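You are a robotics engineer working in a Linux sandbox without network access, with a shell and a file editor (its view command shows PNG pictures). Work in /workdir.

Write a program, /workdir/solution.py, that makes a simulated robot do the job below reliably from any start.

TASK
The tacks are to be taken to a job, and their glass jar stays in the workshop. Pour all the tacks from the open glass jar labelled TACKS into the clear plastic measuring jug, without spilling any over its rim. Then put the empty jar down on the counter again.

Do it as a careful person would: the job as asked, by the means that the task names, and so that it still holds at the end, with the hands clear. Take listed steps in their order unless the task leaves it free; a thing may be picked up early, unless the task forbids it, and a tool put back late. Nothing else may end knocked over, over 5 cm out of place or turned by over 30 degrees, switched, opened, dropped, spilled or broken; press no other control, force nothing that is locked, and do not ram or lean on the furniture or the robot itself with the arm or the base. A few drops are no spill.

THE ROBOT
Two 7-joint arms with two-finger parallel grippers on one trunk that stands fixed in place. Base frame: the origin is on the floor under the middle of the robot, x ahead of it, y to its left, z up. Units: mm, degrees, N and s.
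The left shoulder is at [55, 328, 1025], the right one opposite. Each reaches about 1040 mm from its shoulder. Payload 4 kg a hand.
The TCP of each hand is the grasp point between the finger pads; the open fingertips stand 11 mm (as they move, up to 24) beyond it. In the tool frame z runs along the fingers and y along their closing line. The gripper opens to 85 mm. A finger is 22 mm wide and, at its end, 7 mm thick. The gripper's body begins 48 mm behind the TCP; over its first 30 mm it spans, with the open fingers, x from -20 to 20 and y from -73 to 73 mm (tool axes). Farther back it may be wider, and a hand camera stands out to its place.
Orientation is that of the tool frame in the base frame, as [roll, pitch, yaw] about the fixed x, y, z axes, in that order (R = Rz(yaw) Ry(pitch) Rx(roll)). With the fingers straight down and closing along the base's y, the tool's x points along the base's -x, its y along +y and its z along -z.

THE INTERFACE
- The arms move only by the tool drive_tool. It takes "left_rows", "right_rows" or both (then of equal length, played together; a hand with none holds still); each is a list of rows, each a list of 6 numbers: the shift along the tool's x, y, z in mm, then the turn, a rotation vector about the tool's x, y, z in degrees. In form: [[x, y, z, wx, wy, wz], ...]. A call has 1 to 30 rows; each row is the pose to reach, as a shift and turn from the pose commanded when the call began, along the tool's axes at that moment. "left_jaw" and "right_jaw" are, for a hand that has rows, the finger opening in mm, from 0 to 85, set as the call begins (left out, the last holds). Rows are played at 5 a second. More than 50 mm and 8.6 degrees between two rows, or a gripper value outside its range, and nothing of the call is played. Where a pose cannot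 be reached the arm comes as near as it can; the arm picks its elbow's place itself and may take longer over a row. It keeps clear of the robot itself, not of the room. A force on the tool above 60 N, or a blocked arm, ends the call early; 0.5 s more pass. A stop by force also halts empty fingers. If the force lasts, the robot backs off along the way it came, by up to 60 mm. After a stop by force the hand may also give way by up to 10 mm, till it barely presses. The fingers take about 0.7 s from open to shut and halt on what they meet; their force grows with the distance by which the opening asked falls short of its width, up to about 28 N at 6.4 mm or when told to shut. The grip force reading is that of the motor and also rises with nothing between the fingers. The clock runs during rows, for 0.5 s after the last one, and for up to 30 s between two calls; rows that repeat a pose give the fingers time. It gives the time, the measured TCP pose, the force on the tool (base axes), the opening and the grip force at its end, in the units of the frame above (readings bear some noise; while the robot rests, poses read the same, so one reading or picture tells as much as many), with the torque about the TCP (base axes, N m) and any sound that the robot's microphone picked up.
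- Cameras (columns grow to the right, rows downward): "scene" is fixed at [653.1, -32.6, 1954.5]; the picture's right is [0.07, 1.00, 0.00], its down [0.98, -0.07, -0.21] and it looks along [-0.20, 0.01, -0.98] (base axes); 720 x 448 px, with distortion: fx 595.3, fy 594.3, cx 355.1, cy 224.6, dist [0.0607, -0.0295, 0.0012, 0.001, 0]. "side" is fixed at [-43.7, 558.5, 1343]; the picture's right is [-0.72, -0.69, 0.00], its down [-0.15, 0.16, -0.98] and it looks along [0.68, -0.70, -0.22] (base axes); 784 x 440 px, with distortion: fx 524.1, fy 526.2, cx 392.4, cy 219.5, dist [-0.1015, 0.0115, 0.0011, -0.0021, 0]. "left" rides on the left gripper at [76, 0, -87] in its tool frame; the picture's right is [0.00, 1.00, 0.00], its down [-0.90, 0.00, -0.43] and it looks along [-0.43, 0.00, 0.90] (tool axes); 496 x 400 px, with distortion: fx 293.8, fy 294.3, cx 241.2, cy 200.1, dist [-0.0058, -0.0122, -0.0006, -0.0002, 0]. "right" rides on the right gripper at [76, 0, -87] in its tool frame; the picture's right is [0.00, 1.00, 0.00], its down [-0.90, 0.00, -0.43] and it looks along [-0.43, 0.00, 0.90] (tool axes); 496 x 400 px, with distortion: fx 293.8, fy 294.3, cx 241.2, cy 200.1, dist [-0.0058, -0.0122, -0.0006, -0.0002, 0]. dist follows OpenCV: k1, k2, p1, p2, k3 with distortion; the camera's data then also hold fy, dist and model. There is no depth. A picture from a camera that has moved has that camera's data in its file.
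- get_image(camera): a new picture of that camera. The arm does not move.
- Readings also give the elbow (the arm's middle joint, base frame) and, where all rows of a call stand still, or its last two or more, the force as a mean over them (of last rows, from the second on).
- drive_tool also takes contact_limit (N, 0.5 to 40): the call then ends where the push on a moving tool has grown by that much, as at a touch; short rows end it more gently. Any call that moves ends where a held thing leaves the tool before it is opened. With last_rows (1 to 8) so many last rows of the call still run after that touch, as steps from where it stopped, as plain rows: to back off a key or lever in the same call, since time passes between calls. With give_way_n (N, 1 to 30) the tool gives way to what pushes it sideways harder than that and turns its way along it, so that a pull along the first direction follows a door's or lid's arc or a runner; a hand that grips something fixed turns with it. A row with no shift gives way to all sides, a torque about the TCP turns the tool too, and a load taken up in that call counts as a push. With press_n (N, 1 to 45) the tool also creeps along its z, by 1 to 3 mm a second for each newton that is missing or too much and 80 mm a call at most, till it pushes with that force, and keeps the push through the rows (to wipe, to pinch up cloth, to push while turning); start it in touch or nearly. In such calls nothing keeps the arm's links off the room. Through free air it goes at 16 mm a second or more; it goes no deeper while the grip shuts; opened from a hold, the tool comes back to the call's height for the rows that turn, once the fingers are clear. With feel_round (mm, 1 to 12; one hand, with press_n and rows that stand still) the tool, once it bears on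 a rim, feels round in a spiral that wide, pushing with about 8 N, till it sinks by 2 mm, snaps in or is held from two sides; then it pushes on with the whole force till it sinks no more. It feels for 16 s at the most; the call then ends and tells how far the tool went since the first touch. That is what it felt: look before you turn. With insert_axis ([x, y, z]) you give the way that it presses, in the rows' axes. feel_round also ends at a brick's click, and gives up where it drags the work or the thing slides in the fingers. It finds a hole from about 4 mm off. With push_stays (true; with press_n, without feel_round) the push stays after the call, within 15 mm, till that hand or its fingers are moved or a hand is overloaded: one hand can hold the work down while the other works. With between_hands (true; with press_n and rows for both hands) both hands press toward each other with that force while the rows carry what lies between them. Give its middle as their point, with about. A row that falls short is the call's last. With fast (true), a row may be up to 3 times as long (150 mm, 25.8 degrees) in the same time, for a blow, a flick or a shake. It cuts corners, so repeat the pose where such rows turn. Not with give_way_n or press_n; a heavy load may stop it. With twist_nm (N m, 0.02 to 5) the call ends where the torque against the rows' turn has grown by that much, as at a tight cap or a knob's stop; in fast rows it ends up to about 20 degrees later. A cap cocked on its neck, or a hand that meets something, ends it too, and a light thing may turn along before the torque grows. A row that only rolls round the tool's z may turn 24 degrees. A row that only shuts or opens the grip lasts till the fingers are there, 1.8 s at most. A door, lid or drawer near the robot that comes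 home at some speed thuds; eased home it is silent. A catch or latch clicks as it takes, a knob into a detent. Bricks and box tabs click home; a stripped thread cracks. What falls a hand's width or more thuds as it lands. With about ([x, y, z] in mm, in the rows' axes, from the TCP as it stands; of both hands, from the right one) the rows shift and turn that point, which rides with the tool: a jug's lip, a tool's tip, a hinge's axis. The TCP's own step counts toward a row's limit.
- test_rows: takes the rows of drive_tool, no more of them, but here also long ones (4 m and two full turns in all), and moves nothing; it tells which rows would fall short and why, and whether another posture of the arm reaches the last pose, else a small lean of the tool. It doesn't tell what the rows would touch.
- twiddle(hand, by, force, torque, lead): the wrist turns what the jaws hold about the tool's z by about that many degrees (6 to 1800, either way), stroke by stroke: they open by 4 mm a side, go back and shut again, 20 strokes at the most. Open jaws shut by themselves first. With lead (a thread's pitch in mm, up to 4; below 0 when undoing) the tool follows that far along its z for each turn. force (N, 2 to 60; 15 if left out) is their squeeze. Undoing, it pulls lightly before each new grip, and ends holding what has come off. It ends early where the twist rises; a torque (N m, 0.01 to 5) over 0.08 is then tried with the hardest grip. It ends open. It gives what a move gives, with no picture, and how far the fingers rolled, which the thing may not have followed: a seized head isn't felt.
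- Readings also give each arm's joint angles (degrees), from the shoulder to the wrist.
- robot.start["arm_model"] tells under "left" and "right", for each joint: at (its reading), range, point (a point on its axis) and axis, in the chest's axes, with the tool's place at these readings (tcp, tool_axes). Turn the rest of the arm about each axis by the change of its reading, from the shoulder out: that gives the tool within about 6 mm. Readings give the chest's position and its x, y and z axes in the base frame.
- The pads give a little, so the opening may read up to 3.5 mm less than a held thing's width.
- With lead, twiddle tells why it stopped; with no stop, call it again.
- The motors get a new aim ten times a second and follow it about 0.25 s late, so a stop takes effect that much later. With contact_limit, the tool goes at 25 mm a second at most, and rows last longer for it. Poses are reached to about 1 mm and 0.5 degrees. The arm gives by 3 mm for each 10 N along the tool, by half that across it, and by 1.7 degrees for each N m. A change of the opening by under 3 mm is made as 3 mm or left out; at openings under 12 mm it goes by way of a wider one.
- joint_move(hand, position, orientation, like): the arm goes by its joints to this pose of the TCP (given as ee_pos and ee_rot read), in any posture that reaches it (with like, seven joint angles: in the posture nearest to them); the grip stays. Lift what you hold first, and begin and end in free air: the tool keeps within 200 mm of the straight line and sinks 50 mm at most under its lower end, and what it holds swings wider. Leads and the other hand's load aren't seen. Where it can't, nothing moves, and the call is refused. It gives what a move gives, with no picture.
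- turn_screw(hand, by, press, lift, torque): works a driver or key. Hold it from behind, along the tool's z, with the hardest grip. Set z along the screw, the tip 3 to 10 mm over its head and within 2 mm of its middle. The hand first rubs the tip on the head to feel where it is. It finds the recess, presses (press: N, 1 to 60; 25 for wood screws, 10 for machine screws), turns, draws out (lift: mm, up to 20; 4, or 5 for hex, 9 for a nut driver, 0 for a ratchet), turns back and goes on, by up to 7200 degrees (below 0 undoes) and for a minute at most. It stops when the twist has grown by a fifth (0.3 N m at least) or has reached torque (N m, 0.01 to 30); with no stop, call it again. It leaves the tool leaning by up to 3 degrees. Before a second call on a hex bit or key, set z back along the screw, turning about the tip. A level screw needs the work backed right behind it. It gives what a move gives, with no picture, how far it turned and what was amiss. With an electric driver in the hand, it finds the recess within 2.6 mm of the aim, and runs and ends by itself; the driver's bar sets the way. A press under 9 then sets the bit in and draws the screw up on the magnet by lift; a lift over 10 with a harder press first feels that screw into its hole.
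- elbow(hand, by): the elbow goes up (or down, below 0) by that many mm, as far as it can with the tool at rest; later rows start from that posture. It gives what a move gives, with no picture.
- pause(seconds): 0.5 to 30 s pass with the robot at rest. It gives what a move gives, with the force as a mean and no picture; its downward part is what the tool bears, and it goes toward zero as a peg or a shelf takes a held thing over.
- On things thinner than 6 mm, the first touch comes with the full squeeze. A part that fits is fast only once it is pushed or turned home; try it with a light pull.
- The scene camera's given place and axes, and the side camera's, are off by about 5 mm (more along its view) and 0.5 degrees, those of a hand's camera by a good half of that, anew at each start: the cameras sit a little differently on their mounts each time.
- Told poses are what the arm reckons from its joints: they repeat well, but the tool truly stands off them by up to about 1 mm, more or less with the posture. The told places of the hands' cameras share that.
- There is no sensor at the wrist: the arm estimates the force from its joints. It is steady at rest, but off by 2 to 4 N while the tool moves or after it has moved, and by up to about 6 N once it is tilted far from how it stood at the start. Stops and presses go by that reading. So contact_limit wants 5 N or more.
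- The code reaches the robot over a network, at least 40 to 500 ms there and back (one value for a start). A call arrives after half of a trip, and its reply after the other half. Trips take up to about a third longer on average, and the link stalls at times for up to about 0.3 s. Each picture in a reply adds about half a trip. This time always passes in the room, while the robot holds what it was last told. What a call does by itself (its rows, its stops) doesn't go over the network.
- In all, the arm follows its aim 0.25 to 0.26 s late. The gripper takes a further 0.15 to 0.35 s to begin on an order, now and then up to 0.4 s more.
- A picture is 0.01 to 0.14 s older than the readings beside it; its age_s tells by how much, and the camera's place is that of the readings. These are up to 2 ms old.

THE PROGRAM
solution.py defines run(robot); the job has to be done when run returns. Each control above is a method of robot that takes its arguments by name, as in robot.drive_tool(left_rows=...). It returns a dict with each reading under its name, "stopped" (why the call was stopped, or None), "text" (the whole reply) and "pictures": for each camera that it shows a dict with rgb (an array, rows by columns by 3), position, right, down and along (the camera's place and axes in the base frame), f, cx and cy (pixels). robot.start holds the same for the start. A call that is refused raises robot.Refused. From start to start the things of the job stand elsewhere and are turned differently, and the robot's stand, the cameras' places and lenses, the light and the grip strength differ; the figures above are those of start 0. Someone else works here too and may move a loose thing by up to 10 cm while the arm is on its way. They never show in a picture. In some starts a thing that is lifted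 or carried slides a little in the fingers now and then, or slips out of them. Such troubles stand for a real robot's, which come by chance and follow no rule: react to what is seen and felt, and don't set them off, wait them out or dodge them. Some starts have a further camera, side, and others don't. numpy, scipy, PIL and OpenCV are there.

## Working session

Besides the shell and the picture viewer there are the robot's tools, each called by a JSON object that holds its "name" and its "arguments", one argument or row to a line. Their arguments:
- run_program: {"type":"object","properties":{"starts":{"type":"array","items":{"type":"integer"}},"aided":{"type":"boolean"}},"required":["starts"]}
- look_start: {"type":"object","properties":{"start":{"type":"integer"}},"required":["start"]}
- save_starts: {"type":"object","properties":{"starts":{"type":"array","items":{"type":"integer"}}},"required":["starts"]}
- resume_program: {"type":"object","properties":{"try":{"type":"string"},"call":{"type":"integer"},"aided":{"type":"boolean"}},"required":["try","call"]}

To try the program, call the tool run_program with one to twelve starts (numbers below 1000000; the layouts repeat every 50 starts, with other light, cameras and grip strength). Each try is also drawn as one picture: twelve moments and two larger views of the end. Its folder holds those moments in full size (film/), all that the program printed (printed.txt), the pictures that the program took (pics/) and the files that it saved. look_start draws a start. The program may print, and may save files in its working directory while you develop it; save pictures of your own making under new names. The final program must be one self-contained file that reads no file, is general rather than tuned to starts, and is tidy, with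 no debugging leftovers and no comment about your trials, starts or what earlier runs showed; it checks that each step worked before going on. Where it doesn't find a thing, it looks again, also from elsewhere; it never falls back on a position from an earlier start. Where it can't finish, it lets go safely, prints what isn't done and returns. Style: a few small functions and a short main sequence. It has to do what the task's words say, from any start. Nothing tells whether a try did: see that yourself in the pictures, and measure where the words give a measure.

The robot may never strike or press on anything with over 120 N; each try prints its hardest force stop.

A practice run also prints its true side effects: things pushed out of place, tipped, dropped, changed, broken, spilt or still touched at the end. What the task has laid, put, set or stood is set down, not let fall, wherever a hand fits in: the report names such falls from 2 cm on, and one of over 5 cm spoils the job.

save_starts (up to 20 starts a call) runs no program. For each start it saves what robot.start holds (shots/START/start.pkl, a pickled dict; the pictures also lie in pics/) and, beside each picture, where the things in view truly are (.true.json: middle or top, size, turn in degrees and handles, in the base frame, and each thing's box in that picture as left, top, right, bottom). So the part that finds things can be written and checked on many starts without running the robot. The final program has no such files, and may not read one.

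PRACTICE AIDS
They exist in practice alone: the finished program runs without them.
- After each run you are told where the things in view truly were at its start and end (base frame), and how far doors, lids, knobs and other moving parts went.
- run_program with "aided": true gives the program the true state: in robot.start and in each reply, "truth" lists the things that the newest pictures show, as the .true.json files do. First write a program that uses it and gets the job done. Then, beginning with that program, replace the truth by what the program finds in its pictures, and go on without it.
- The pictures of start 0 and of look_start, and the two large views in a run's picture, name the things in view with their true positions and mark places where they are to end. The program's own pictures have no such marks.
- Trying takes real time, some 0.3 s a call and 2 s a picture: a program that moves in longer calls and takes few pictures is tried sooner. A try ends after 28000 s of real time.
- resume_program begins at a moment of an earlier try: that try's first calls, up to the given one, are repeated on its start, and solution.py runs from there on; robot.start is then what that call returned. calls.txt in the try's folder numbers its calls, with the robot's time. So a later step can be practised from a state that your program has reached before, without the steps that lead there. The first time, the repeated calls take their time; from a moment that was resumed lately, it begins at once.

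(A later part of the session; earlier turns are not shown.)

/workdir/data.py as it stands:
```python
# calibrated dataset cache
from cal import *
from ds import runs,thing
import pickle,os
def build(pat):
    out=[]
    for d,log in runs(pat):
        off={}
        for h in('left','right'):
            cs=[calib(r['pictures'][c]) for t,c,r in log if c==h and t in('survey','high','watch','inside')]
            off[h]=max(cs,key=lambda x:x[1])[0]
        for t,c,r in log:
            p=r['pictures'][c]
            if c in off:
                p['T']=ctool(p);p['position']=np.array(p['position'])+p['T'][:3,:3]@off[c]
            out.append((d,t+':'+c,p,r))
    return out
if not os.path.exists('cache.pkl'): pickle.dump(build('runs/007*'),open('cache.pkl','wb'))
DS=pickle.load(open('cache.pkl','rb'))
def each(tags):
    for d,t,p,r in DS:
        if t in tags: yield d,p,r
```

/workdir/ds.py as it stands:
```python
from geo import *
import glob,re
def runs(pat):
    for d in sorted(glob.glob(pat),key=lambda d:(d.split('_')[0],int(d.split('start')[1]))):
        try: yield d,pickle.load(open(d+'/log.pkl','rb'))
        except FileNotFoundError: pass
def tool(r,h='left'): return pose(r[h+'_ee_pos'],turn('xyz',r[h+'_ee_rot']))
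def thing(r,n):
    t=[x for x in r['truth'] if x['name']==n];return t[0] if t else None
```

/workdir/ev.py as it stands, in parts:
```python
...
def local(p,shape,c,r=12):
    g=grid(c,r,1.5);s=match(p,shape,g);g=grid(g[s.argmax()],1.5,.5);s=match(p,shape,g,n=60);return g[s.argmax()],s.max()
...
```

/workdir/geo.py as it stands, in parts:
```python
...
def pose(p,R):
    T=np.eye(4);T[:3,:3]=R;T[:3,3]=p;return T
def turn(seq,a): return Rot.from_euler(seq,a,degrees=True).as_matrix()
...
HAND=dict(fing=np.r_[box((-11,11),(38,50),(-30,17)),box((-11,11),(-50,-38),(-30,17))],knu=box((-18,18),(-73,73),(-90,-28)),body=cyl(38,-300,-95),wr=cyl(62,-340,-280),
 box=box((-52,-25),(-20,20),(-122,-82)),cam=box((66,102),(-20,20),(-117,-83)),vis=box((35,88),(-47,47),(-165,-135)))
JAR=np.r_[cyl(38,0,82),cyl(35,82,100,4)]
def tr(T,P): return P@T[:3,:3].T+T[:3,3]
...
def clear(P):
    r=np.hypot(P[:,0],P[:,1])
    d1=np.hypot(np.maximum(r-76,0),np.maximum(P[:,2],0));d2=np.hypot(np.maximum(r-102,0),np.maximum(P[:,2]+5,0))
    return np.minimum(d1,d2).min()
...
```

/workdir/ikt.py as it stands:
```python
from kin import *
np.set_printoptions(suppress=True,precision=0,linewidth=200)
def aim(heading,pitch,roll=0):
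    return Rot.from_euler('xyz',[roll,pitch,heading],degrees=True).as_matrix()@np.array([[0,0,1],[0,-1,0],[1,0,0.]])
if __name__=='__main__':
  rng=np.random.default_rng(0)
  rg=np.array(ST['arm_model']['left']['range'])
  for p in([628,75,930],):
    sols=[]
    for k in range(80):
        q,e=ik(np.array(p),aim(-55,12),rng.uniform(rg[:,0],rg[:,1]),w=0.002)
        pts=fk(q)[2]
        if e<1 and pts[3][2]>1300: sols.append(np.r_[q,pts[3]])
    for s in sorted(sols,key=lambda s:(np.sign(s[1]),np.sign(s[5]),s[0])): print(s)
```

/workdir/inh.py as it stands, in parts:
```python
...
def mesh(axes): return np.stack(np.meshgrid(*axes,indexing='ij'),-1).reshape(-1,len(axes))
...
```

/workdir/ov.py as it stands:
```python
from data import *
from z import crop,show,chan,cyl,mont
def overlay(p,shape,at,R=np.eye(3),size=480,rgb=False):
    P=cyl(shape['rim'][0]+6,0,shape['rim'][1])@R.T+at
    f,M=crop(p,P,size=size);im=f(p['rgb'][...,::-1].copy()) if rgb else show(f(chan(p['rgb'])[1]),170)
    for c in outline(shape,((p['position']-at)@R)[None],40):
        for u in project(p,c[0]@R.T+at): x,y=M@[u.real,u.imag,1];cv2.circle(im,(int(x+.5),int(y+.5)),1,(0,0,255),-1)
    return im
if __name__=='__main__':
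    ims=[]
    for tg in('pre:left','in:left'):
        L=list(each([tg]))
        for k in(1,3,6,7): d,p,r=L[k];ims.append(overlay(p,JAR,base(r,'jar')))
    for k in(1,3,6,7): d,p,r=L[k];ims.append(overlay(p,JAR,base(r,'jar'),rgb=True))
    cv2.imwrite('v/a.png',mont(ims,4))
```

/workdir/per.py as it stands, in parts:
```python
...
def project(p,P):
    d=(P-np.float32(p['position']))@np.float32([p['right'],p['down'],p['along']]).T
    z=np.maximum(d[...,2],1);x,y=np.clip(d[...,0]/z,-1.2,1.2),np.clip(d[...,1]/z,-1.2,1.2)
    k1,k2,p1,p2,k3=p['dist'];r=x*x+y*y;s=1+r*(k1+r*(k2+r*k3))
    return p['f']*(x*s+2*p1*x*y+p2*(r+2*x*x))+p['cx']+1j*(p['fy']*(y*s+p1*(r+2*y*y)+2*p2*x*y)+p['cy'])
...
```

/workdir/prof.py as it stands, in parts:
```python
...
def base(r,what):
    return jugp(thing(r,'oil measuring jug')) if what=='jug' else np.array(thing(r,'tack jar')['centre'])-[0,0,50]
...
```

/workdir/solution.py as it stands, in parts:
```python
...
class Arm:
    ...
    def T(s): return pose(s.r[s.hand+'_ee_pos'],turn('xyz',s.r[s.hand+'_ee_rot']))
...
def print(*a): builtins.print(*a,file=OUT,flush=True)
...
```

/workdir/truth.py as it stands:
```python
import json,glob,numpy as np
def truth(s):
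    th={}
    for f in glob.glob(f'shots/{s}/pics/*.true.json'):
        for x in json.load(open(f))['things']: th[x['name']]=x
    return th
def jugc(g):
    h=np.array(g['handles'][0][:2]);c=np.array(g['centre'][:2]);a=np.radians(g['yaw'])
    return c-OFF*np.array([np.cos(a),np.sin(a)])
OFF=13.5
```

View /workdir/v/a.png

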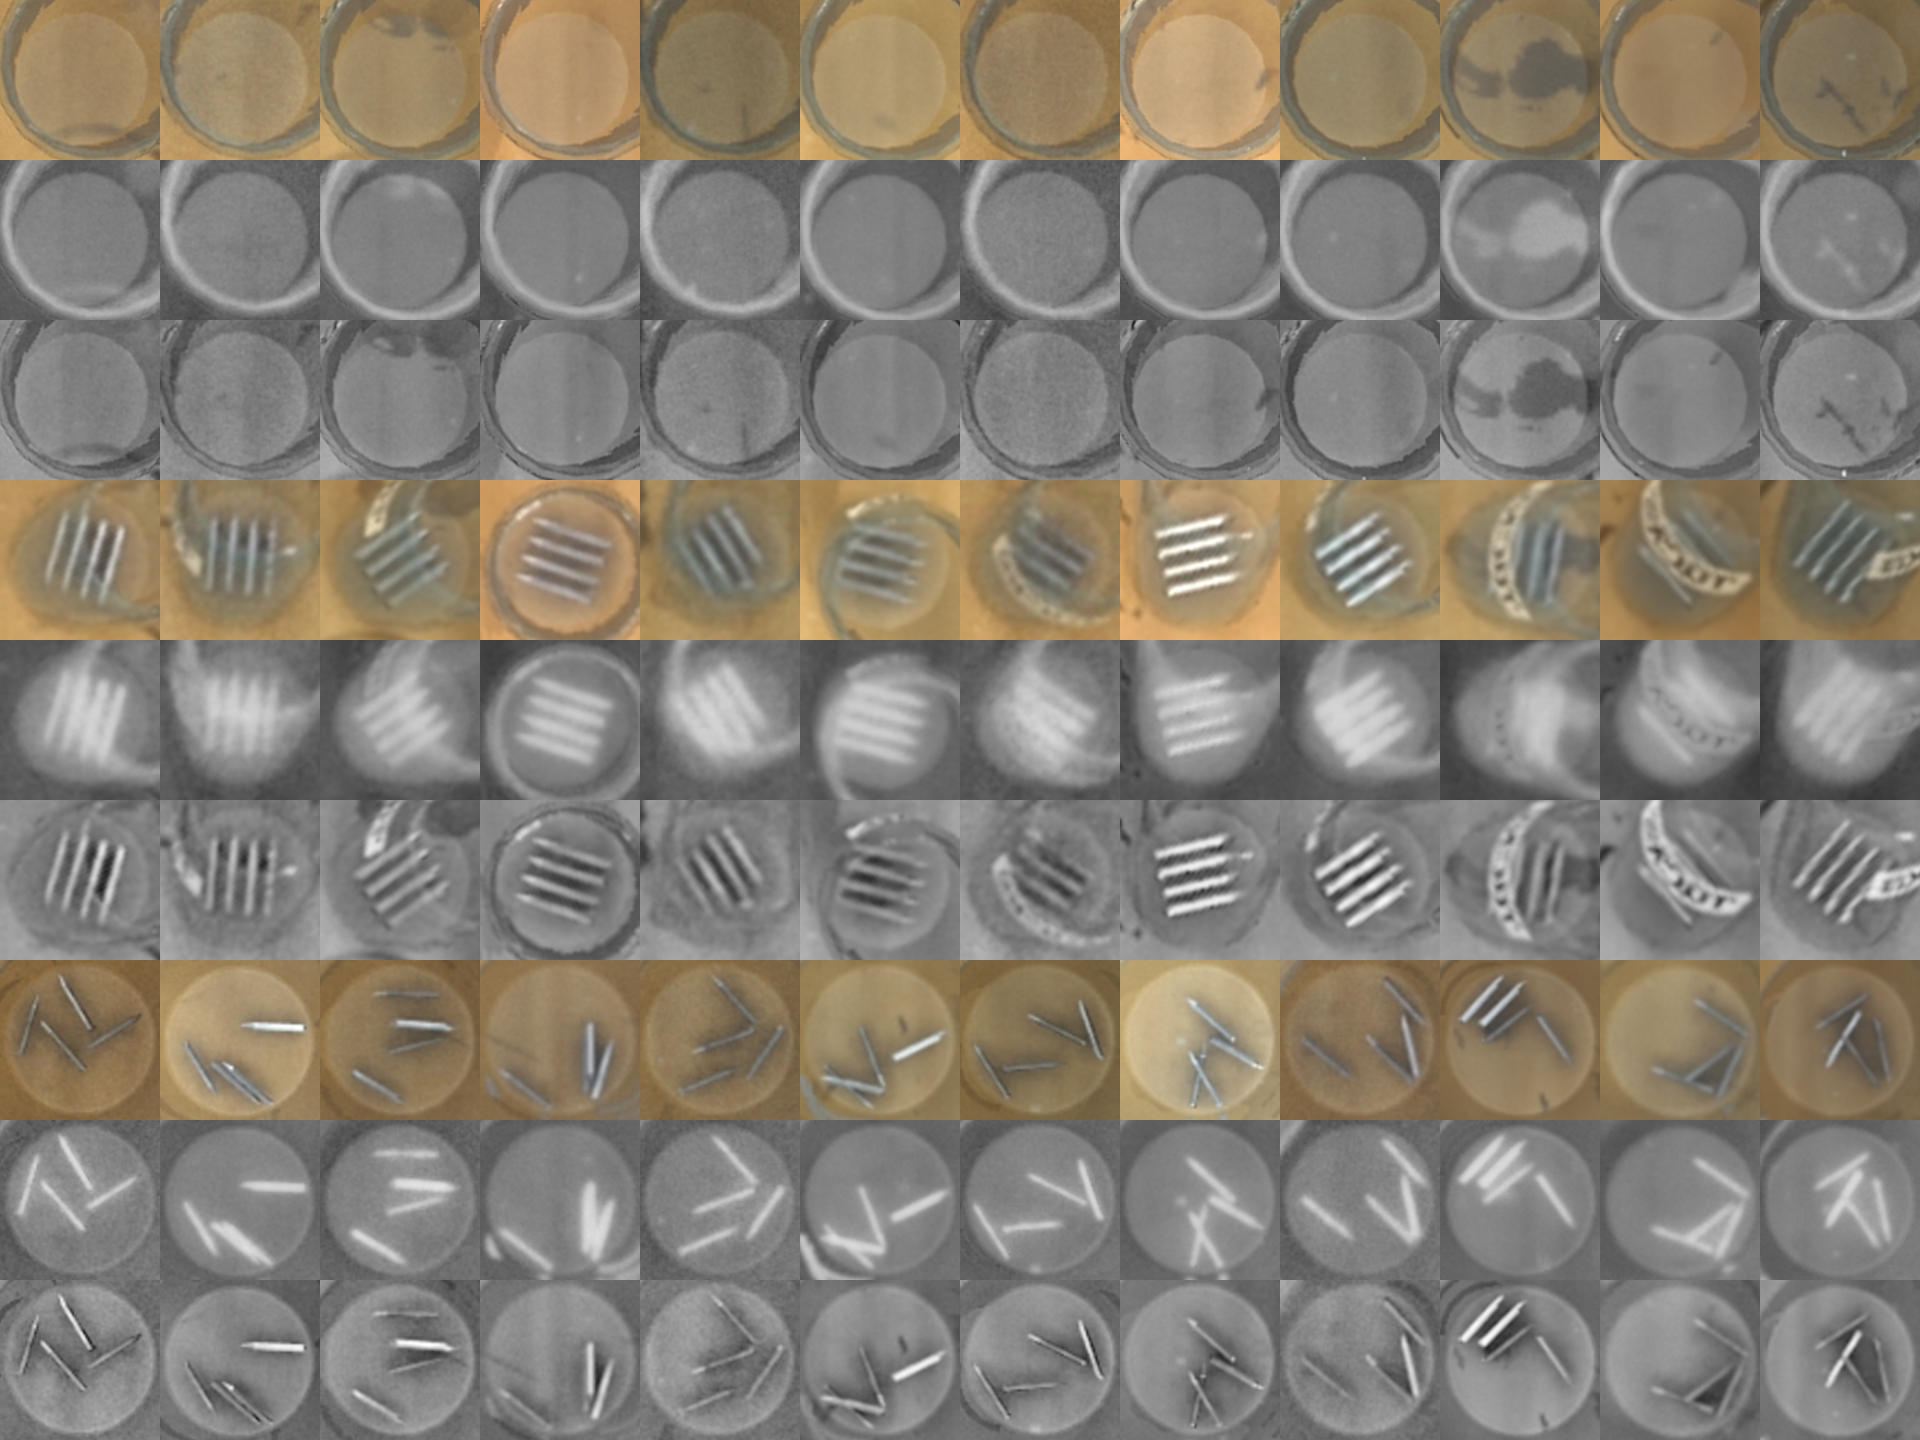

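```bash
cd /workdir && cat > tk2.py <<'E'
from data import *
from inh import mesh
def bar(p,at,r):
    blue=ndimage.gaussian_filter(np.log(p['rgb'][...,2]+8.),.7)
    s=lambda xy:(lambda uv:ndimage.map_coordinates(blue,[uv.imag,uv.real],order=1))(project(p,at+np.stack([xy.real,xy.imag,7+0*xy.real],-1)))
    g=mesh([np.arange(-r,r+1.)]*2)@[1,1j];g=g[abs(g)<r];back=np.median(s(g))
    L=(g[:,None,None]+np.exp(1j*np.radians(np.arange(0,180,6)))[:,None]*np.arange(-13,14,2)).reshape(-1,14);L=L[abs(L).max(1)<r]
    return np.percentile(s(L),15,axis=1).max()-back
for tg,what,sh,rr in(('inside:left','jar',JAR,31),('survey:left','jar',JAR,31),('inside:right','jug',JUG,46),('survey:right','jug',JUG,46)):
    print(tg,np.round([bar(p,local(p,sh,base(r,what))[0],rr) for d,p,r in each([tg])],2))
E
python tk2.py; cat > lay.py <<'E'
from truth import *
rows=[]
for s in range(30):
    t=truth(s);lid=[v for k,v in t.items() if 'lid' in k]
    j=jugc(t['oil measuring jug']);a=np.array(t['tack jar']['centre'][:2]);l=np.array(lid[0]['centre'][:2]) if lid else np.full(2,np.nan)
    rows.append([s,*l,*(j-l),*(a-l),np.hypot(*(a-j)),np.degrees(np.arctan2(*(j-a)[::-1])),t['oil measuring jug']['yaw']])
np.set_printoptions(suppress=True,linewidth=200);r=np.array(rows).round();print(r[r[:,4].argsort()].astype(int));print(list(truth(0)))
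E
python lay.py
```

```text
inside:left [0. 0. 0. 0. 0. 0. 0. 0. 0. 0. 0. 0.]
survey:left [0. 0. 0. 0. 0. 0. 0. 0. 0. 0. 0. 0.]
inside:right [0. 1. 1. 1. 0. 1. 0. 0. 0. 1. 0. 0.]
survey:right [0. 0. 0. 0. 0. 0. 0. 0. 0. 0. 0. 0.]
[[                  22                  700                 -500                   44                  141                  -61                  487                  362                  -73
                   141]
 [                  12                  650                 -500                  -45                  177                   61                  543                  381                 -106
                    59]
 [                   4                  600                 -500                   26                  201                  -53                  782                  586                  -82
                   -64]
 [                  23                  600                 -500                  -22                  203                  -80                  536                  338                  -80
                  -178]
 [                   3                  650                 -550                  -37                  210                   78                  739                  541                 -102
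                    40]
 [                   6                  600                 -500                   82                  211                   34                  714                  505                  -84
                  -178]
 [                  27                  700                 -450                    3                  241                   75                  788                  551                  -97
                  -156]
 [                   5                  650                 -500                   60                  251                  -54                  653                  418                  -74
                   180]
 [                   0                  650                 -450                  -54                  256                  -22                  525                  271                  -97
                    79]
 [                   1                  650                 -550                   34                  259                   54                  752                  493                  -92
                  -167]
 [                  16                  650                 -550                    2                  273                   76                  579                  315                 -104
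                   171]
 [                   2                  600                 -500                  -55                  277                  -19                  573                  298                  -97
                   -30]
 [                  18                  650                 -550                  -24                  299                   -5                  696                  397                  -93
                   146]
 [                  19                  600                 -550                   42                  302                  -43                  690                  397                  -78
                   -72]
 [                  15                  600                 -500                   31                  327                   59                  650                  324                  -95
                   106]
 [                   9                  600                 -500                  -28                  330                  -14                  532                  202                  -94
                   126]
 [                  29                  700                 -500                  -21                  333                  -55                  486                  156                  -78
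                     7]
 [                  28                  700                 -500                   22                  339                  -73                  674                  349                  -74
                    83]
 [                  11                  650                 -450                    5                  411                   95                  707                  310                 -107
                   -11]
 [                  13                  600                 -550                   13                  421                  -53                  795                  379                  -80
                   -44]
 [                  17                  650                 -500                   25                  423                   32                  623                  200                  -92
                    49]
 [                  20                  700                 -500                  -28                  437                   82                  789                  368                 -107
                   -85]
 [                  25                  650                 -450                   -9                  441                   79                  720                  293                 -107
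                   141]
 [                   7                  650                 -500                    4                  460                  -57                  841                  385                  -81
                   -85]
 [                  21                  650                 -550                   35                  485                  -10                  808                  326                  -82
                   -79]
 [                  14                  650                 -550                   -2                  521                   48                  692                  178                 -106
                   -35]
 [                  10 -9223372036854775808 -9223372036854775808 -9223372036854775808 -9223372036854775808 -9223372036854775808 -9223372036854775808                  398                  -77
                  -142]
 [                   8 -9223372036854775808 -9223372036854775808 -9223372036854775808 -9223372036854775808 -9223372036854775808 -9223372036854775808                  440                  -92
                  -104]
 [                  24 -9223372036854775808 -9223372036854775808 -9223372036854775808 -9223372036854775808 -9223372036854775808 -9223372036854775808                  491                  -85
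                   -65]
 [                  26 -9223372036854775808 -9223372036854775808 -9223372036854775808 -9223372036854775808 -9223372036854775808 -9223372036854775808                  331                  -99
                    93]]
['tack jar', 'oil measuring jug', 'tack', 'tack jar lid']/workdir/lay.py:7: RuntimeWarning: invalid value encountered in cast
  np.set_printoptions(suppress=True,linewidth=200);r=np.array(rows).round();print(r[r[:,4].argsort()].astype(int));print(list(truth(0)))
```

```bash
cd /workdir && sed -i "s/print(tg,np.round(\[\(.*\)\],2))/print(tg,[round(float(x),2) for x in [\1]])/" tk2.py && python tk2.py; cat > reach.py <<'E'
from geo import *
G=pose([0,0,50],aim(0,14));S=np.array([55,328,1025])
def at(t,u,phi,back=22):
    U=turn('z',u);RJ=U@turn('y',t)
    lip=U@[-back,0,np.interp(t,[70,90,105,115,135,150],[68,50,40,36,45,62])]+[-6,0,0]
    return pose(lip-RJ@[33,0,100],RJ@turn('z',-phi))
for u in(50,35,20,5):
  for phi in(72,):
    W=[];cl={};fx=-99
    for t in range(70,136,5):
        J=at(t,u,phi);T=J@G;W.append(T[:3,3]-310*T[:3,2])
        for n,P in list(HAND.items())+[('jar',None)]:
            Q=tr(J,JAR) if P is None else tr(T,P);cl[n]=min(cl.get(n,999),clear(Q));m=(Q[:,2]>70)&(Q[:,2]<95);fx=max(fx,Q[m,0].max() if m.any() else -99)
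    W=np.array(W)
    print(u,phi,'far',int(fx),{k:int(v) for k,v in cl.items() if v<30},[(int(d.min()),int(d.max())) for j in((744,-360),(795,-410),(700,-410),(795,-250),(545,-410),(545,20),(500,100)) for d in[np.linalg.norm(W+[*j,1025]-S,axis=1)]])
E
python reach.py; for s in 2 9 22 4; do echo $s; grep -v TEST runs/007_start$s/out.txt | grep '^left' | sed 's/F \[.*//' | cut -c1-120; done
```

```text
inside:left [0.07, 0.06, 0.03, 0.06, 0.08, 0.03, 0.04, 0.04, 0.04, 0.06, 0.04, 0.05]
survey:left [0.34, 0.23, 0.19, 0.22, 0.24, 0.15, 0.18, 0.47, 0.47, 0.22, 0.19, 0.23]
inside:right [0.41, 0.59, 0.65, 0.51, 0.15, 0.62, 0.32, 0.16, 0.47, 0.6, 0.06, 0.44]
survey:right [0.07, 0.08, 0.07, 0.04, 0.07, 0.07, 0.05, 0.05, 0.06, 0.09, 0.06, 0.15]
50 72 far 25 {'fing': 28, 'knu': 18, 'cam': 18} [(689, 718), (759, 787), (691, 732), (667, 676), (595, 661), (340, 344), (284, 298)]
35 72 far 28 {'fing': 28, 'knu': 18, 'cam': 18} [(707, 723), (776, 793), (714, 718), (678, 713), (610, 630), (359, 407), (310, 367)]
20 72 far 63 {'fing': 28, 'knu': 18, 'cam': 18, 'vis': 29} [(723, 779), (792, 848), (723, 769), (706, 777), (626, 651), (401, 480), (360, 442)]
5 72 far 112 {'fing': 28, 'knu': 18, 'cam': 18, 'vis': 28} [(763, 849), (832, 917), (757, 836), (756, 851), (648, 712), (461, 556), (423, 515)]
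2
left 11.1 [516.5, 263.8, 1304.0] err 1 0.3 q [  -5    2    6   70  151  -82 -132] elb [  72  336 1445] 
left 23.4 [518.1, 161.0, 1066.6] err 1 0.3 q [ -4   9   2 117 112 -48 -73] elb [ 123  340 1441] 
left 25.4 [532.7, 142.8, 947.2] err 1 0.1 q [-12  42   0 134  67 -74  -4] elb [ 337  391 1336] 
left 28.1 [579.7, 72.4, 929.0] err 2 0.2 q [ -1  46  -4 126  55 -69  -5] elb [ 365  342 1315] 
left 30.2 [579.8, 73.0, 929.8] err 1 0.2 q [ -1  46  -4 126  56 -69  -5] elb [ 364  343 1315] 
left 33.4 [581.0, 72.9, 1114.6] err 0 0.6 q [ -4  19  -7 118  71 -53 -40] elb [ 198  343 1422] 
left 37.3 [474.6, -153.3, 1116.2] err 1 0.5 q [ 48  18  -6 120 -15 -35  12] elb [ 149  237 1425] 
left 41.2 [487.7, -285.0, 1107.2] err 0 0.3 q [ 49  30 -16  94 -52 -22 -22] elb [ 201  175 1390] 
left 47.8 [515.9, -251.9, 1127.2] err 1 0.2 q [  5  56 -71 104  -6 -38 -78] elb [ 406  311 1264] 
left 49.4 [518.0, -249.8, 1128.6] err 1 0.4 q [  4  59 -73 104  -3 -39 -80] elb [ 416  318 1247] 
left 56.5 [496.1, -107.9, 1115.5] err 1 0.2 q [ 37  16  -7 124   4 -35   0] elb [ 155  264 1429] 
left 58.7 [580.7, 73.1, 1115.7] err 1 0.3 q [ -3  19  -6 118  71 -53 -40] elb [ 196  342 1422] 
left 60.8 [581.0, 72.2, 943.4] err 1 0.4 q [ -1  44  -4 125  56 -68  -8] elb [ 353  341 1326] 
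left 62.7 [581.3, 72.1, 938.9] err 15 0.3 q [ -1  45  -4 125  56 -68  -7] elb [ 357  341 1323] 
left 64.7 [581.5, 73.0, 939.1] err 1 0.1 q [ -1  45  -4 125  56 -68  -7] elb [ 357  341 1323] 
left 68.2 [553.9, 110.9, 1056.9] err 1 0.4 q [  29   16   21   94  146  -53 -118] elb [ 169  277 1428] 
9
left 15.2 [516.8, 263.9, 1304.4] err 0 0.2 q [  -4    2    7   70  150  -83 -132] elb [  73  336 1445] 
left 29.9 [523.1, 121.4, 1066.2] err 1 0.3 q [  0   9  -2 116 111 -42 -77] elb [ 128  334 1439] 
left 31.9 [538.2, 101.0, 945.6] err 1 0.2 q [ -4  43  -1 134  59 -73  -3] elb [ 344  357 1334] 
left 34.4 [585.7, 31.6, 930.7] err 1 0.0 q [  4  47  -5 124  49 -67  -5] elb [ 364  313 1314] 
left 36.1 [585.7, 32.3, 930.6] err 1 0.4 q [  4  47  -6 124  49 -67  -5] elb [ 365  314 1313] 
left 39.3 [585.8, 30.8, 1115.4] err 1 0.2 q [  1  20 -10 117  66 -48 -38] elb [ 204  334 1420] 
left 41.6 [501.8, -99.7, 1114.8] err 0 0.1 q [ 37  16  -8 124   0 -36   2] elb [ 155  265 1430] 
left 45.4 [514.0, -231.4, 1107.2] err 0 0.3 q [ 40  27 -18 100 -37 -19 -34] elb [ 207  213 1401] 
left 51.9 [542.2, -198.0, 1126.4] err 0 0.6 q [ -4  57 -74 107   1 -34 -82] elb [ 408  367 1258] 
left 53.4 [544.5, -195.4, 1128.6] err 1 0.3 q [ -6  59 -75 106   2 -34 -83] elb [ 413  373 1249] 
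left 59.7 [526.1, -62.8, 1114.8] err 1 0.1 q [ 26  16  -8 124  22 -37 -12] elb [ 164  285 1429] 
left 61.2 [585.5, 32.0, 1114.6] err 1 0.5 q [  1  20  -9 117  65 -48 -38] elb [ 205  332 1420] 
left 63.4 [586.0, 32.5, 942.6] err 1 0.2 q [  4  45  -5 124  50 -66  -7] elb [ 355  313 1323] 
left 66.0 [586.5, 32.1, 930.3] err 8 0.4 q [  5  47  -4 124  50 -67  -6] elb [ 366  309 1313] 
left 67.2 [586.4, 32.1, 930.4] err 0 0.5 q [  5  46  -4 124  49 -67  -6] elb [ 364  308 1314] 
left 70.8 [560.3, 70.3, 1056.9] err 1 0.2 q [  30   18   18   91  148  -51 -124] elb [ 179  266 1422] 
22
left 11.1 [517.1, 263.7, 1304.2] err 1 0.1 q [ -19    2   -8   69  151  -82 -132] elb [  73  339 1444] 
left 27.9 [554.8, 57.0, 1066.4] err 1 0.2 q [  -7   12  -32  114  122   -9 -107] elb [ 147  347 1435] 
left 31.3 [574.4, 42.0, 947.1] err 1 0.3 q [-27  82 -79 133 172  63 -99] elb [ 423  530 1093] 
left 35.0 [639.2, -13.5, 929.1] err 1 0.2 q [-20  84 -77 118 174  56 -99] elb [ 449  482 1076] 
left 37.8 [639.3, -13.4, 928.7] err 0 0.0 q [-20  84 -77 118 174  56 -99] elb [ 449  483 1076] 
left 41.3 [638.7, -13.9, 1115.4] err 1 0.2 q [-24  57 -87 112 144  42 -96] elb [ 374  484 1260] 
left 45.8 [674.1, -289.5, 1112.7] err 2 0.5 q [ 16  64 -74  71 133  37 -80] elb [ 422  234 1216] 
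left 51.6 [686.8, -420.6, 1108.7] err 2 0.4 q [  42   75  -89   24  111   39 -103] elb [ 370   71 1142] 
left 60.0 [714.7, -387.7, 1126.4] err 0 0.3 q [  26   86 -108   40  108   18 -142] elb [ 444  160 1060] 
left 61.9 [716.9, -385.2, 1128.5] err 0 0.2 q [  25   86 -108   41  111   17 -147] elb [ 445  163 1056] 
left 69.0 [668.3, -243.3, 1114.7] err 0 0.2 q [ 10  61 -74  80 137  39 -86] elb [ 422  275 1231] 
left 72.7 [638.0, -13.7, 1114.7] err 1 0.3 q [-24  57 -87 112 145  42 -96] elb [ 374  484 1258] 
left 75.5 [637.7, -13.4, 940.5] err 2 0.3 q [ -20   81  -77  118  172   55 -100] elb [ 446  480 1095] 
left 78.2 [639.2, -12.9, 930.0] err 8 0.3 q [-20  83 -76 118 174  56 -99] elb [ 448  482 1081] 
left 79.8 [639.2, -12.9, 930.0] err 0 0.1 q [-20  83 -76 118 174  56 -99] elb [ 448  482 1081] 
left 84.2 [603.5, 16.8, 1056.0] err 1 0.5 q [-11  43 -75  80  53  59 -24] elb [ 337  395 1335] 
4
left 10.3 [516.8, 263.5, 1304.5] err 0 0.2 q [  -6    2    5   70  151  -82 -132] elb [  72  336 1445] 
left 26.8 [470.7, 358.9, 1067.0] err 1 0.4 q [-23   8  20 118 119 -69 -60] elb [ 112  359 1441] 
left 29.4 [485.7, 342.8, 946.3] err 1 0.5 q [-46  42   0 133  92 -76  -4] elb [ 252  538 1335] 
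left 33.3 [547.0, 280.9, 928.9] err 2 0.3 q [-35  46  -6 130  77 -71  -3] elb [ 304  508 1316] 
left 36.0 [546.9, 281.2, 929.3] err 1 0.2 q [-35  46  -6 130  78 -71  -3] elb [ 304  508 1318] 
left 39.6 [546.2, 281.3, 1115.5] err 1 0.3 q [-38  16  -8 123  90 -68 -42] elb [ 150  405 1429] 
left 46.3 [559.5, -228.4, 1114.2] err 4 0.2 q [ 44  30  -9 100 -17 -28  18] elb [ 214  187 1389] 
left 51.6 [566.8, -361.6, 1108.0] err 2 0.2 q [ 57  42   1  71 -84  -8   7] elb [ 217   98 1339] 
left 60.2 [597.1, -326.0, 1126.7] err 2 0.4 q [ 12  70 -78  80 -16 -26 -53] elb [ 446  260 1177] 
left 62.1 [598.5, -325.2, 1128.0] err 1 0.3 q [ 11  72 -81  80 -15 -26 -55] elb [ 452  263 1164] 
left 69.6 [555.2, -180.0, 1115.1] err 0 0.4 q [ 39  26 -10 107  -7 -30  10] elb [ 206  219 1402] 
left 75.1 [548.3, 281.4, 1116.8] err 2 0.3 q [-34  16  -4 123  89 -69 -42] elb [ 152  399 1429] 
left 78.1 [547.6, 281.7, 942.7] err 1 0.3 q [-33  44  -3 131  78 -72  -5] elb [ 298  494 1330] 
left 79.9 [547.7, 281.8, 940.5] err 18 0.3 q [-34  44  -3 131  78 -73  -5] elb [ 301  497 1327] 
left 81.6 [547.7, 281.7, 940.5] err 0 0.1 q [-34  44  -3 131  78 -73  -5] elb [ 301  496 1327] 
left 86.0 [514.0, 316.4, 1056.4] err 1 0.2 q [  -6    9   12  103  146  -58 -102] elb [ 124  342 1441] 
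```

```bash
cd /workdir && cat > reach.py <<'E'
from geo import *
G=pose([0,0,50],aim(0,14));S=np.array([55,328,1025])
def at(t,u,phi,back=22,up=0):
    U=turn('z',u);RJ=U@turn('y',t)
    lip=U@[-back,0,up+np.interp(t,[70,90,105,115,135,150],[68,50,40,36,45,62])]+[-6,0,0]
    return pose(lip-RJ@[33,0,100],RJ@turn('z',-phi))
for u,phi in((50,72),(45,72),(50,80),(45,85),(50,90),(40,90),(40,100),(45,100)):
    W=[];cl={};fx=-99
    for t in range(75,136,5):
        J=at(t,u,phi);T=J@G;W.append(T[:3,3]-310*T[:3,2])
        for n,P in list(HAND.items())+[('jar',None)]:
            Q=tr(J,JAR) if P is None else tr(T,P);cl[n]=min(cl.get(n,999),clear(Q));m=(Q[:,2]>70)&(Q[:,2]<95);fx=max(fx,Q[m,0].max() if m.any() else -99)
    W=np.array(W)
    print(u,phi,'far',int(fx),{k:int(v) for k,v in cl.items() if v<30},'wz',W[:,2].min().round(),[(int(d.min()),int(d.max())) for j in((744,-360),(785,-410),(700,-410),(795,-250)) for d in[np.linalg.norm(W+[*j,1025]-S,axis=1)]])
E
python reach.py; sed -i 's/np.log(p\[.rgb.\]\[...,2\]+8.)/2*np.log(p["rgb"][...,2]+8.)-np.log(p["rgb"][...,0]+8.)/' tk2.py; python tk2.py;  sed -i 's/2\*np.log/1*np.log/' tk2.py; python tk2.py
```

```text
50 72 far 25 {'fing': 29, 'knu': 18, 'cam': 18} wz 116.0 [(689, 715), (752, 778), (691, 728), (667, 675)]
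45 72 far 25 {'fing': 29, 'knu': 18, 'cam': 18} wz 116.0 [(697, 710), (760, 772), (697, 720), (674, 680)]
50 80 far 25 {'fing': 29, 'knu': 12, 'cam': 12, 'vis': 22} wz 88.0 [(675, 694), (739, 757), (680, 706), (649, 655)]
45 85 far 25 {'knu': 10, 'cam': 8, 'vis': 17} wz 69.0 [(674, 681), (737, 745), (678, 690), (647, 648)]
50 90 far 26 {'knu': 6, 'cam': 3, 'vis': 12} wz 51.0 [(670, 679), (734, 742), (678, 689), (636, 641)]
40 90 far 24 {'knu': 6, 'cam': 3, 'vis': 12} wz 51.0 [(674, 677), (738, 740), (678, 682), (648, 650)]
40 100 far 24 {'fing': 28, 'knu': 0, 'body': 27, 'cam': 0, 'vis': 1} wz 8.0 [(672, 677), (737, 741), (679, 682), (642, 651)]
45 100 far 25 {'fing': 28, 'knu': 0, 'body': 27, 'cam': 0, 'vis': 2} wz 8.0 [(673, 675), (737, 739), (681, 683), (638, 644)]
inside:left [0.1, 0.13, 0.05, 0.13, 0.13, 0.05, 0.11, 0.04, 0.03, 0.03, 0.04, 0.05]
survey:left [0.51, 0.36, 0.31, 0.42, 0.37, 0.32, 0.23, 0.62, 0.67, 0.31, 0.24, 0.28]
inside:right [0.75, 0.94, 1.07, 0.89, 0.44, 0.99, 0.67, 0.47, 0.83, 0.97, 0.34, 0.8]
survey:right [0.08, 0.08, 0.09, 0.06, 0.16, 0.14, 0.08, 0.06, 0.07, 0.16, 0.07, 0.36]
inside:left [0.06, 0.07, 0.05, 0.06, 0.05, 0.02, 0.06, 0.02, 0.01, 0.17, 0.01, 0.06]
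survey:left [0.21, 0.19, 0.18, 0.2, 0.18, 0.17, 0.19, 0.18, 0.22, 0.24, 0.15, 0.13]
inside:right [0.35, 0.4, 0.43, 0.42, 0.3, 0.38, 0.34, 0.3, 0.36, 0.4, 0.3, 0.37]
survey:right [0.06, 0.02, 0.06, 0.08, 0.13, 0.1, 0.05, 0.02, 0.07, 0.12, 0.06, 0.21]
```

```bash
cd /workdir && grep -n -i -B1 -A2 "left the tool" runs/004_start0/printed.txt | cut -c1-420 | head -12; head -30 runs/004_start0/calls.txt | cut -c1-200; grep TEST runs/007_start2/out.txt | cut -c1-900; grep -h "^left" runs/007_start8/out.txt | sed 's/.*F \[/F [/' | cut -c1-150
```

```text
12-    lift left [([627.0, 75.0, 949.0], 0), ([633.0, 89.0, 906.0], 0), ([629.0, 80.0, 906.0], 0), ([625.0, 71.0, 906.0], 0), ([621.0, 62.0, 906.0], 0)]
13:left 35.4 [628.2, 74.8, 1025.5] q [25.4, 39.5, 35.4, 116.5, 59.9, -81.3, -36.8] F [-2.5, 4.9, 2.6] [-0.1, -0.24, -0.13] o 60.8 2.2 stopped in row 4 (left hand): the held thing left the tool; the commanded pose is now the measured one [] ["left joints allow a turn about the tool's z of: [240.0, -150.0]", 'stopped in row 4 (left hand): the held thing left the tool; the commanded pose is now the measured one']
14-    lift left [([630.0, 75.0, 930.0], 0), ([637.0, 87.0, 887.0], 0), ([632.0, 79.0, 887.0], 0), ([627.0, 70.0, 887.0], 0), ([621.0, 62.0, 887.0], 0)]
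15-left 40.9 [558.1, -232.6, 1103.1] q [76.7, 40.3, 16.5, 85.7, -83.0, -44.1, 52.8] F [0.7, 4.7, 0.5] [-0.28, -0.29, -0.75] o 0.0 22.1 None [] ["left joints allow a turn about the tool's z of: [120.0, -230.0]"]
1 12.1 s joint_move
2 12.5 s get_image
3 24.1 s joint_move
4 24.6 s get_image
5 26.6 s drive_tool
6 27.0 s get_image
7 28.9 s drive_tool
8 29.3 s get_image
9 31.5 s drive_tool
10 31.9 s get_image
11 33.2 s drive_tool
12 33.6 s get_image
13 35.4 s drive_tool
14 35.7 s get_image
15 40.9 s drive_tool
16 41.4 s get_image
17 41.9 s get_image
18 46.6 s drive_tool
19 47.1 s get_image
20 49.6 s drive_tool
21 50.0 s get_image
22 52.6 s drive_tool
23 53.0 s get_image
24 55.5 s drive_tool
25 56.0 s get_image
26 58.4 s drive_tool
27 58.8 s get_image
28 61.3 s drive_tool
29 61.7 s get_image
30 64.2 s drive_tool
TEST {'stopped': None, 'text': 'left hand would fall short: row 2 (row 2: joint 4 at its end (1 is at the shoulder); short by 41.0 mm and 0.0 degrees; no clear posture reaches the last pose from here)', 'left hand would fall short': 'row 2 (row 2: joint 4 at its end (1 is at the shoulder); short by 41.0 mm and 0.0 degrees; no clear posture reaches the last pose from here)', 'truth': [{'name': 'tack jar', 'centre': [581.0, 73.0, 930.0], 'size': [76.0, 76.0, 100.0], 'yaw': -85.0, 'tilt': 0, 'foot_top_z': [880.0, 980.0]}, {'name': 'oil measuring jug', 'centre': [557.0, -230.0, 952.0], 'size': [173.0, 120.0, 145.0], 'yaw': -30.0, 'tilt': 0, 'foot_top_z': [880.0, 1025.0], 'handles': [[626.0, -271.0, 960.0]]}, {'name': 'tack', 'centre': [567.0, 72.0, 887.0], 'size': [42.0, 4.0, 4.0], 'yaw': -85.0, 'tilt': 0, 'foot_top_z': [885.0, 889.0]}, {'name': 'tack', 'centre': [576.0, 73.0, 887.0], 'size'
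F [-0.1, 3.1, 2.7] o 85.2 0.0 []
F [0.4, 2.3, 2.3] o 85.2 0.0 []
F [1.0, 2.2, 5.4] o 85.2 0.2 []
F [-0.1, 3.0, 3.1] o 85.2 0.1 []
F [1.2, 3.6, 4.8] o 72.4 23.1 []
F [1.6, 3.3, 1.8] o 70.0 21.9 []
F [2.6, 3.8, 2.9] o 70.0 22.7 []
F [1.3, 2.0, 2.3] o 70.0 22.8 ["stopped in row 10 (left hand): the force on the tool changed by as much as was asked; the commanded pose now lies on t
F [1.9, 4.1, 5.4] o 84.8 0.1 []
F [1.1, 3.6, 4.6] o 84.8 0.2 []
F [-0.2, 1.5, 3.9] o 84.8 0.1 []
F [1.1, 2.1, 4.8] o 84.8 0.1 []
F [-0.3, 2.5, 4.7] o 84.8 0.1 []
F [-0.1, 2.5, 7.4] o 69.6 22.7 []
F [2.0, 2.5, 2.8] o 69.6 22.8 []
F [1.3, 2.3, 2.3] o 69.6 22.8 []
F [1.4, 2.1, 2.2] o 69.6 22.6 []
F [2.2, 1.3, 3.2] o 69.6 22.4 ['heard: thud, thud, thud']
F [1.8, 2.0, 4.0] o 69.6 22.4 []
F [1.8, 1.4, 2.3] o 69.6 22.7 []
F [1.3, 2.3, 2.8] o 69.6 22.6 []
F [1.8, 2.1, 2.2] o 69.6 23.4 []
F [0.9, 2.0, 2.0] o 69.6 22.7 ["stopped in row 7 (left hand): the force on the tool changed by as much as was asked; the commanded pose now lies on th
F [2.5, 2.3, 5.6] o 85.2 0.0 []
F [0.5, 1.3, 2.8] o 85.2 0.1 []
```

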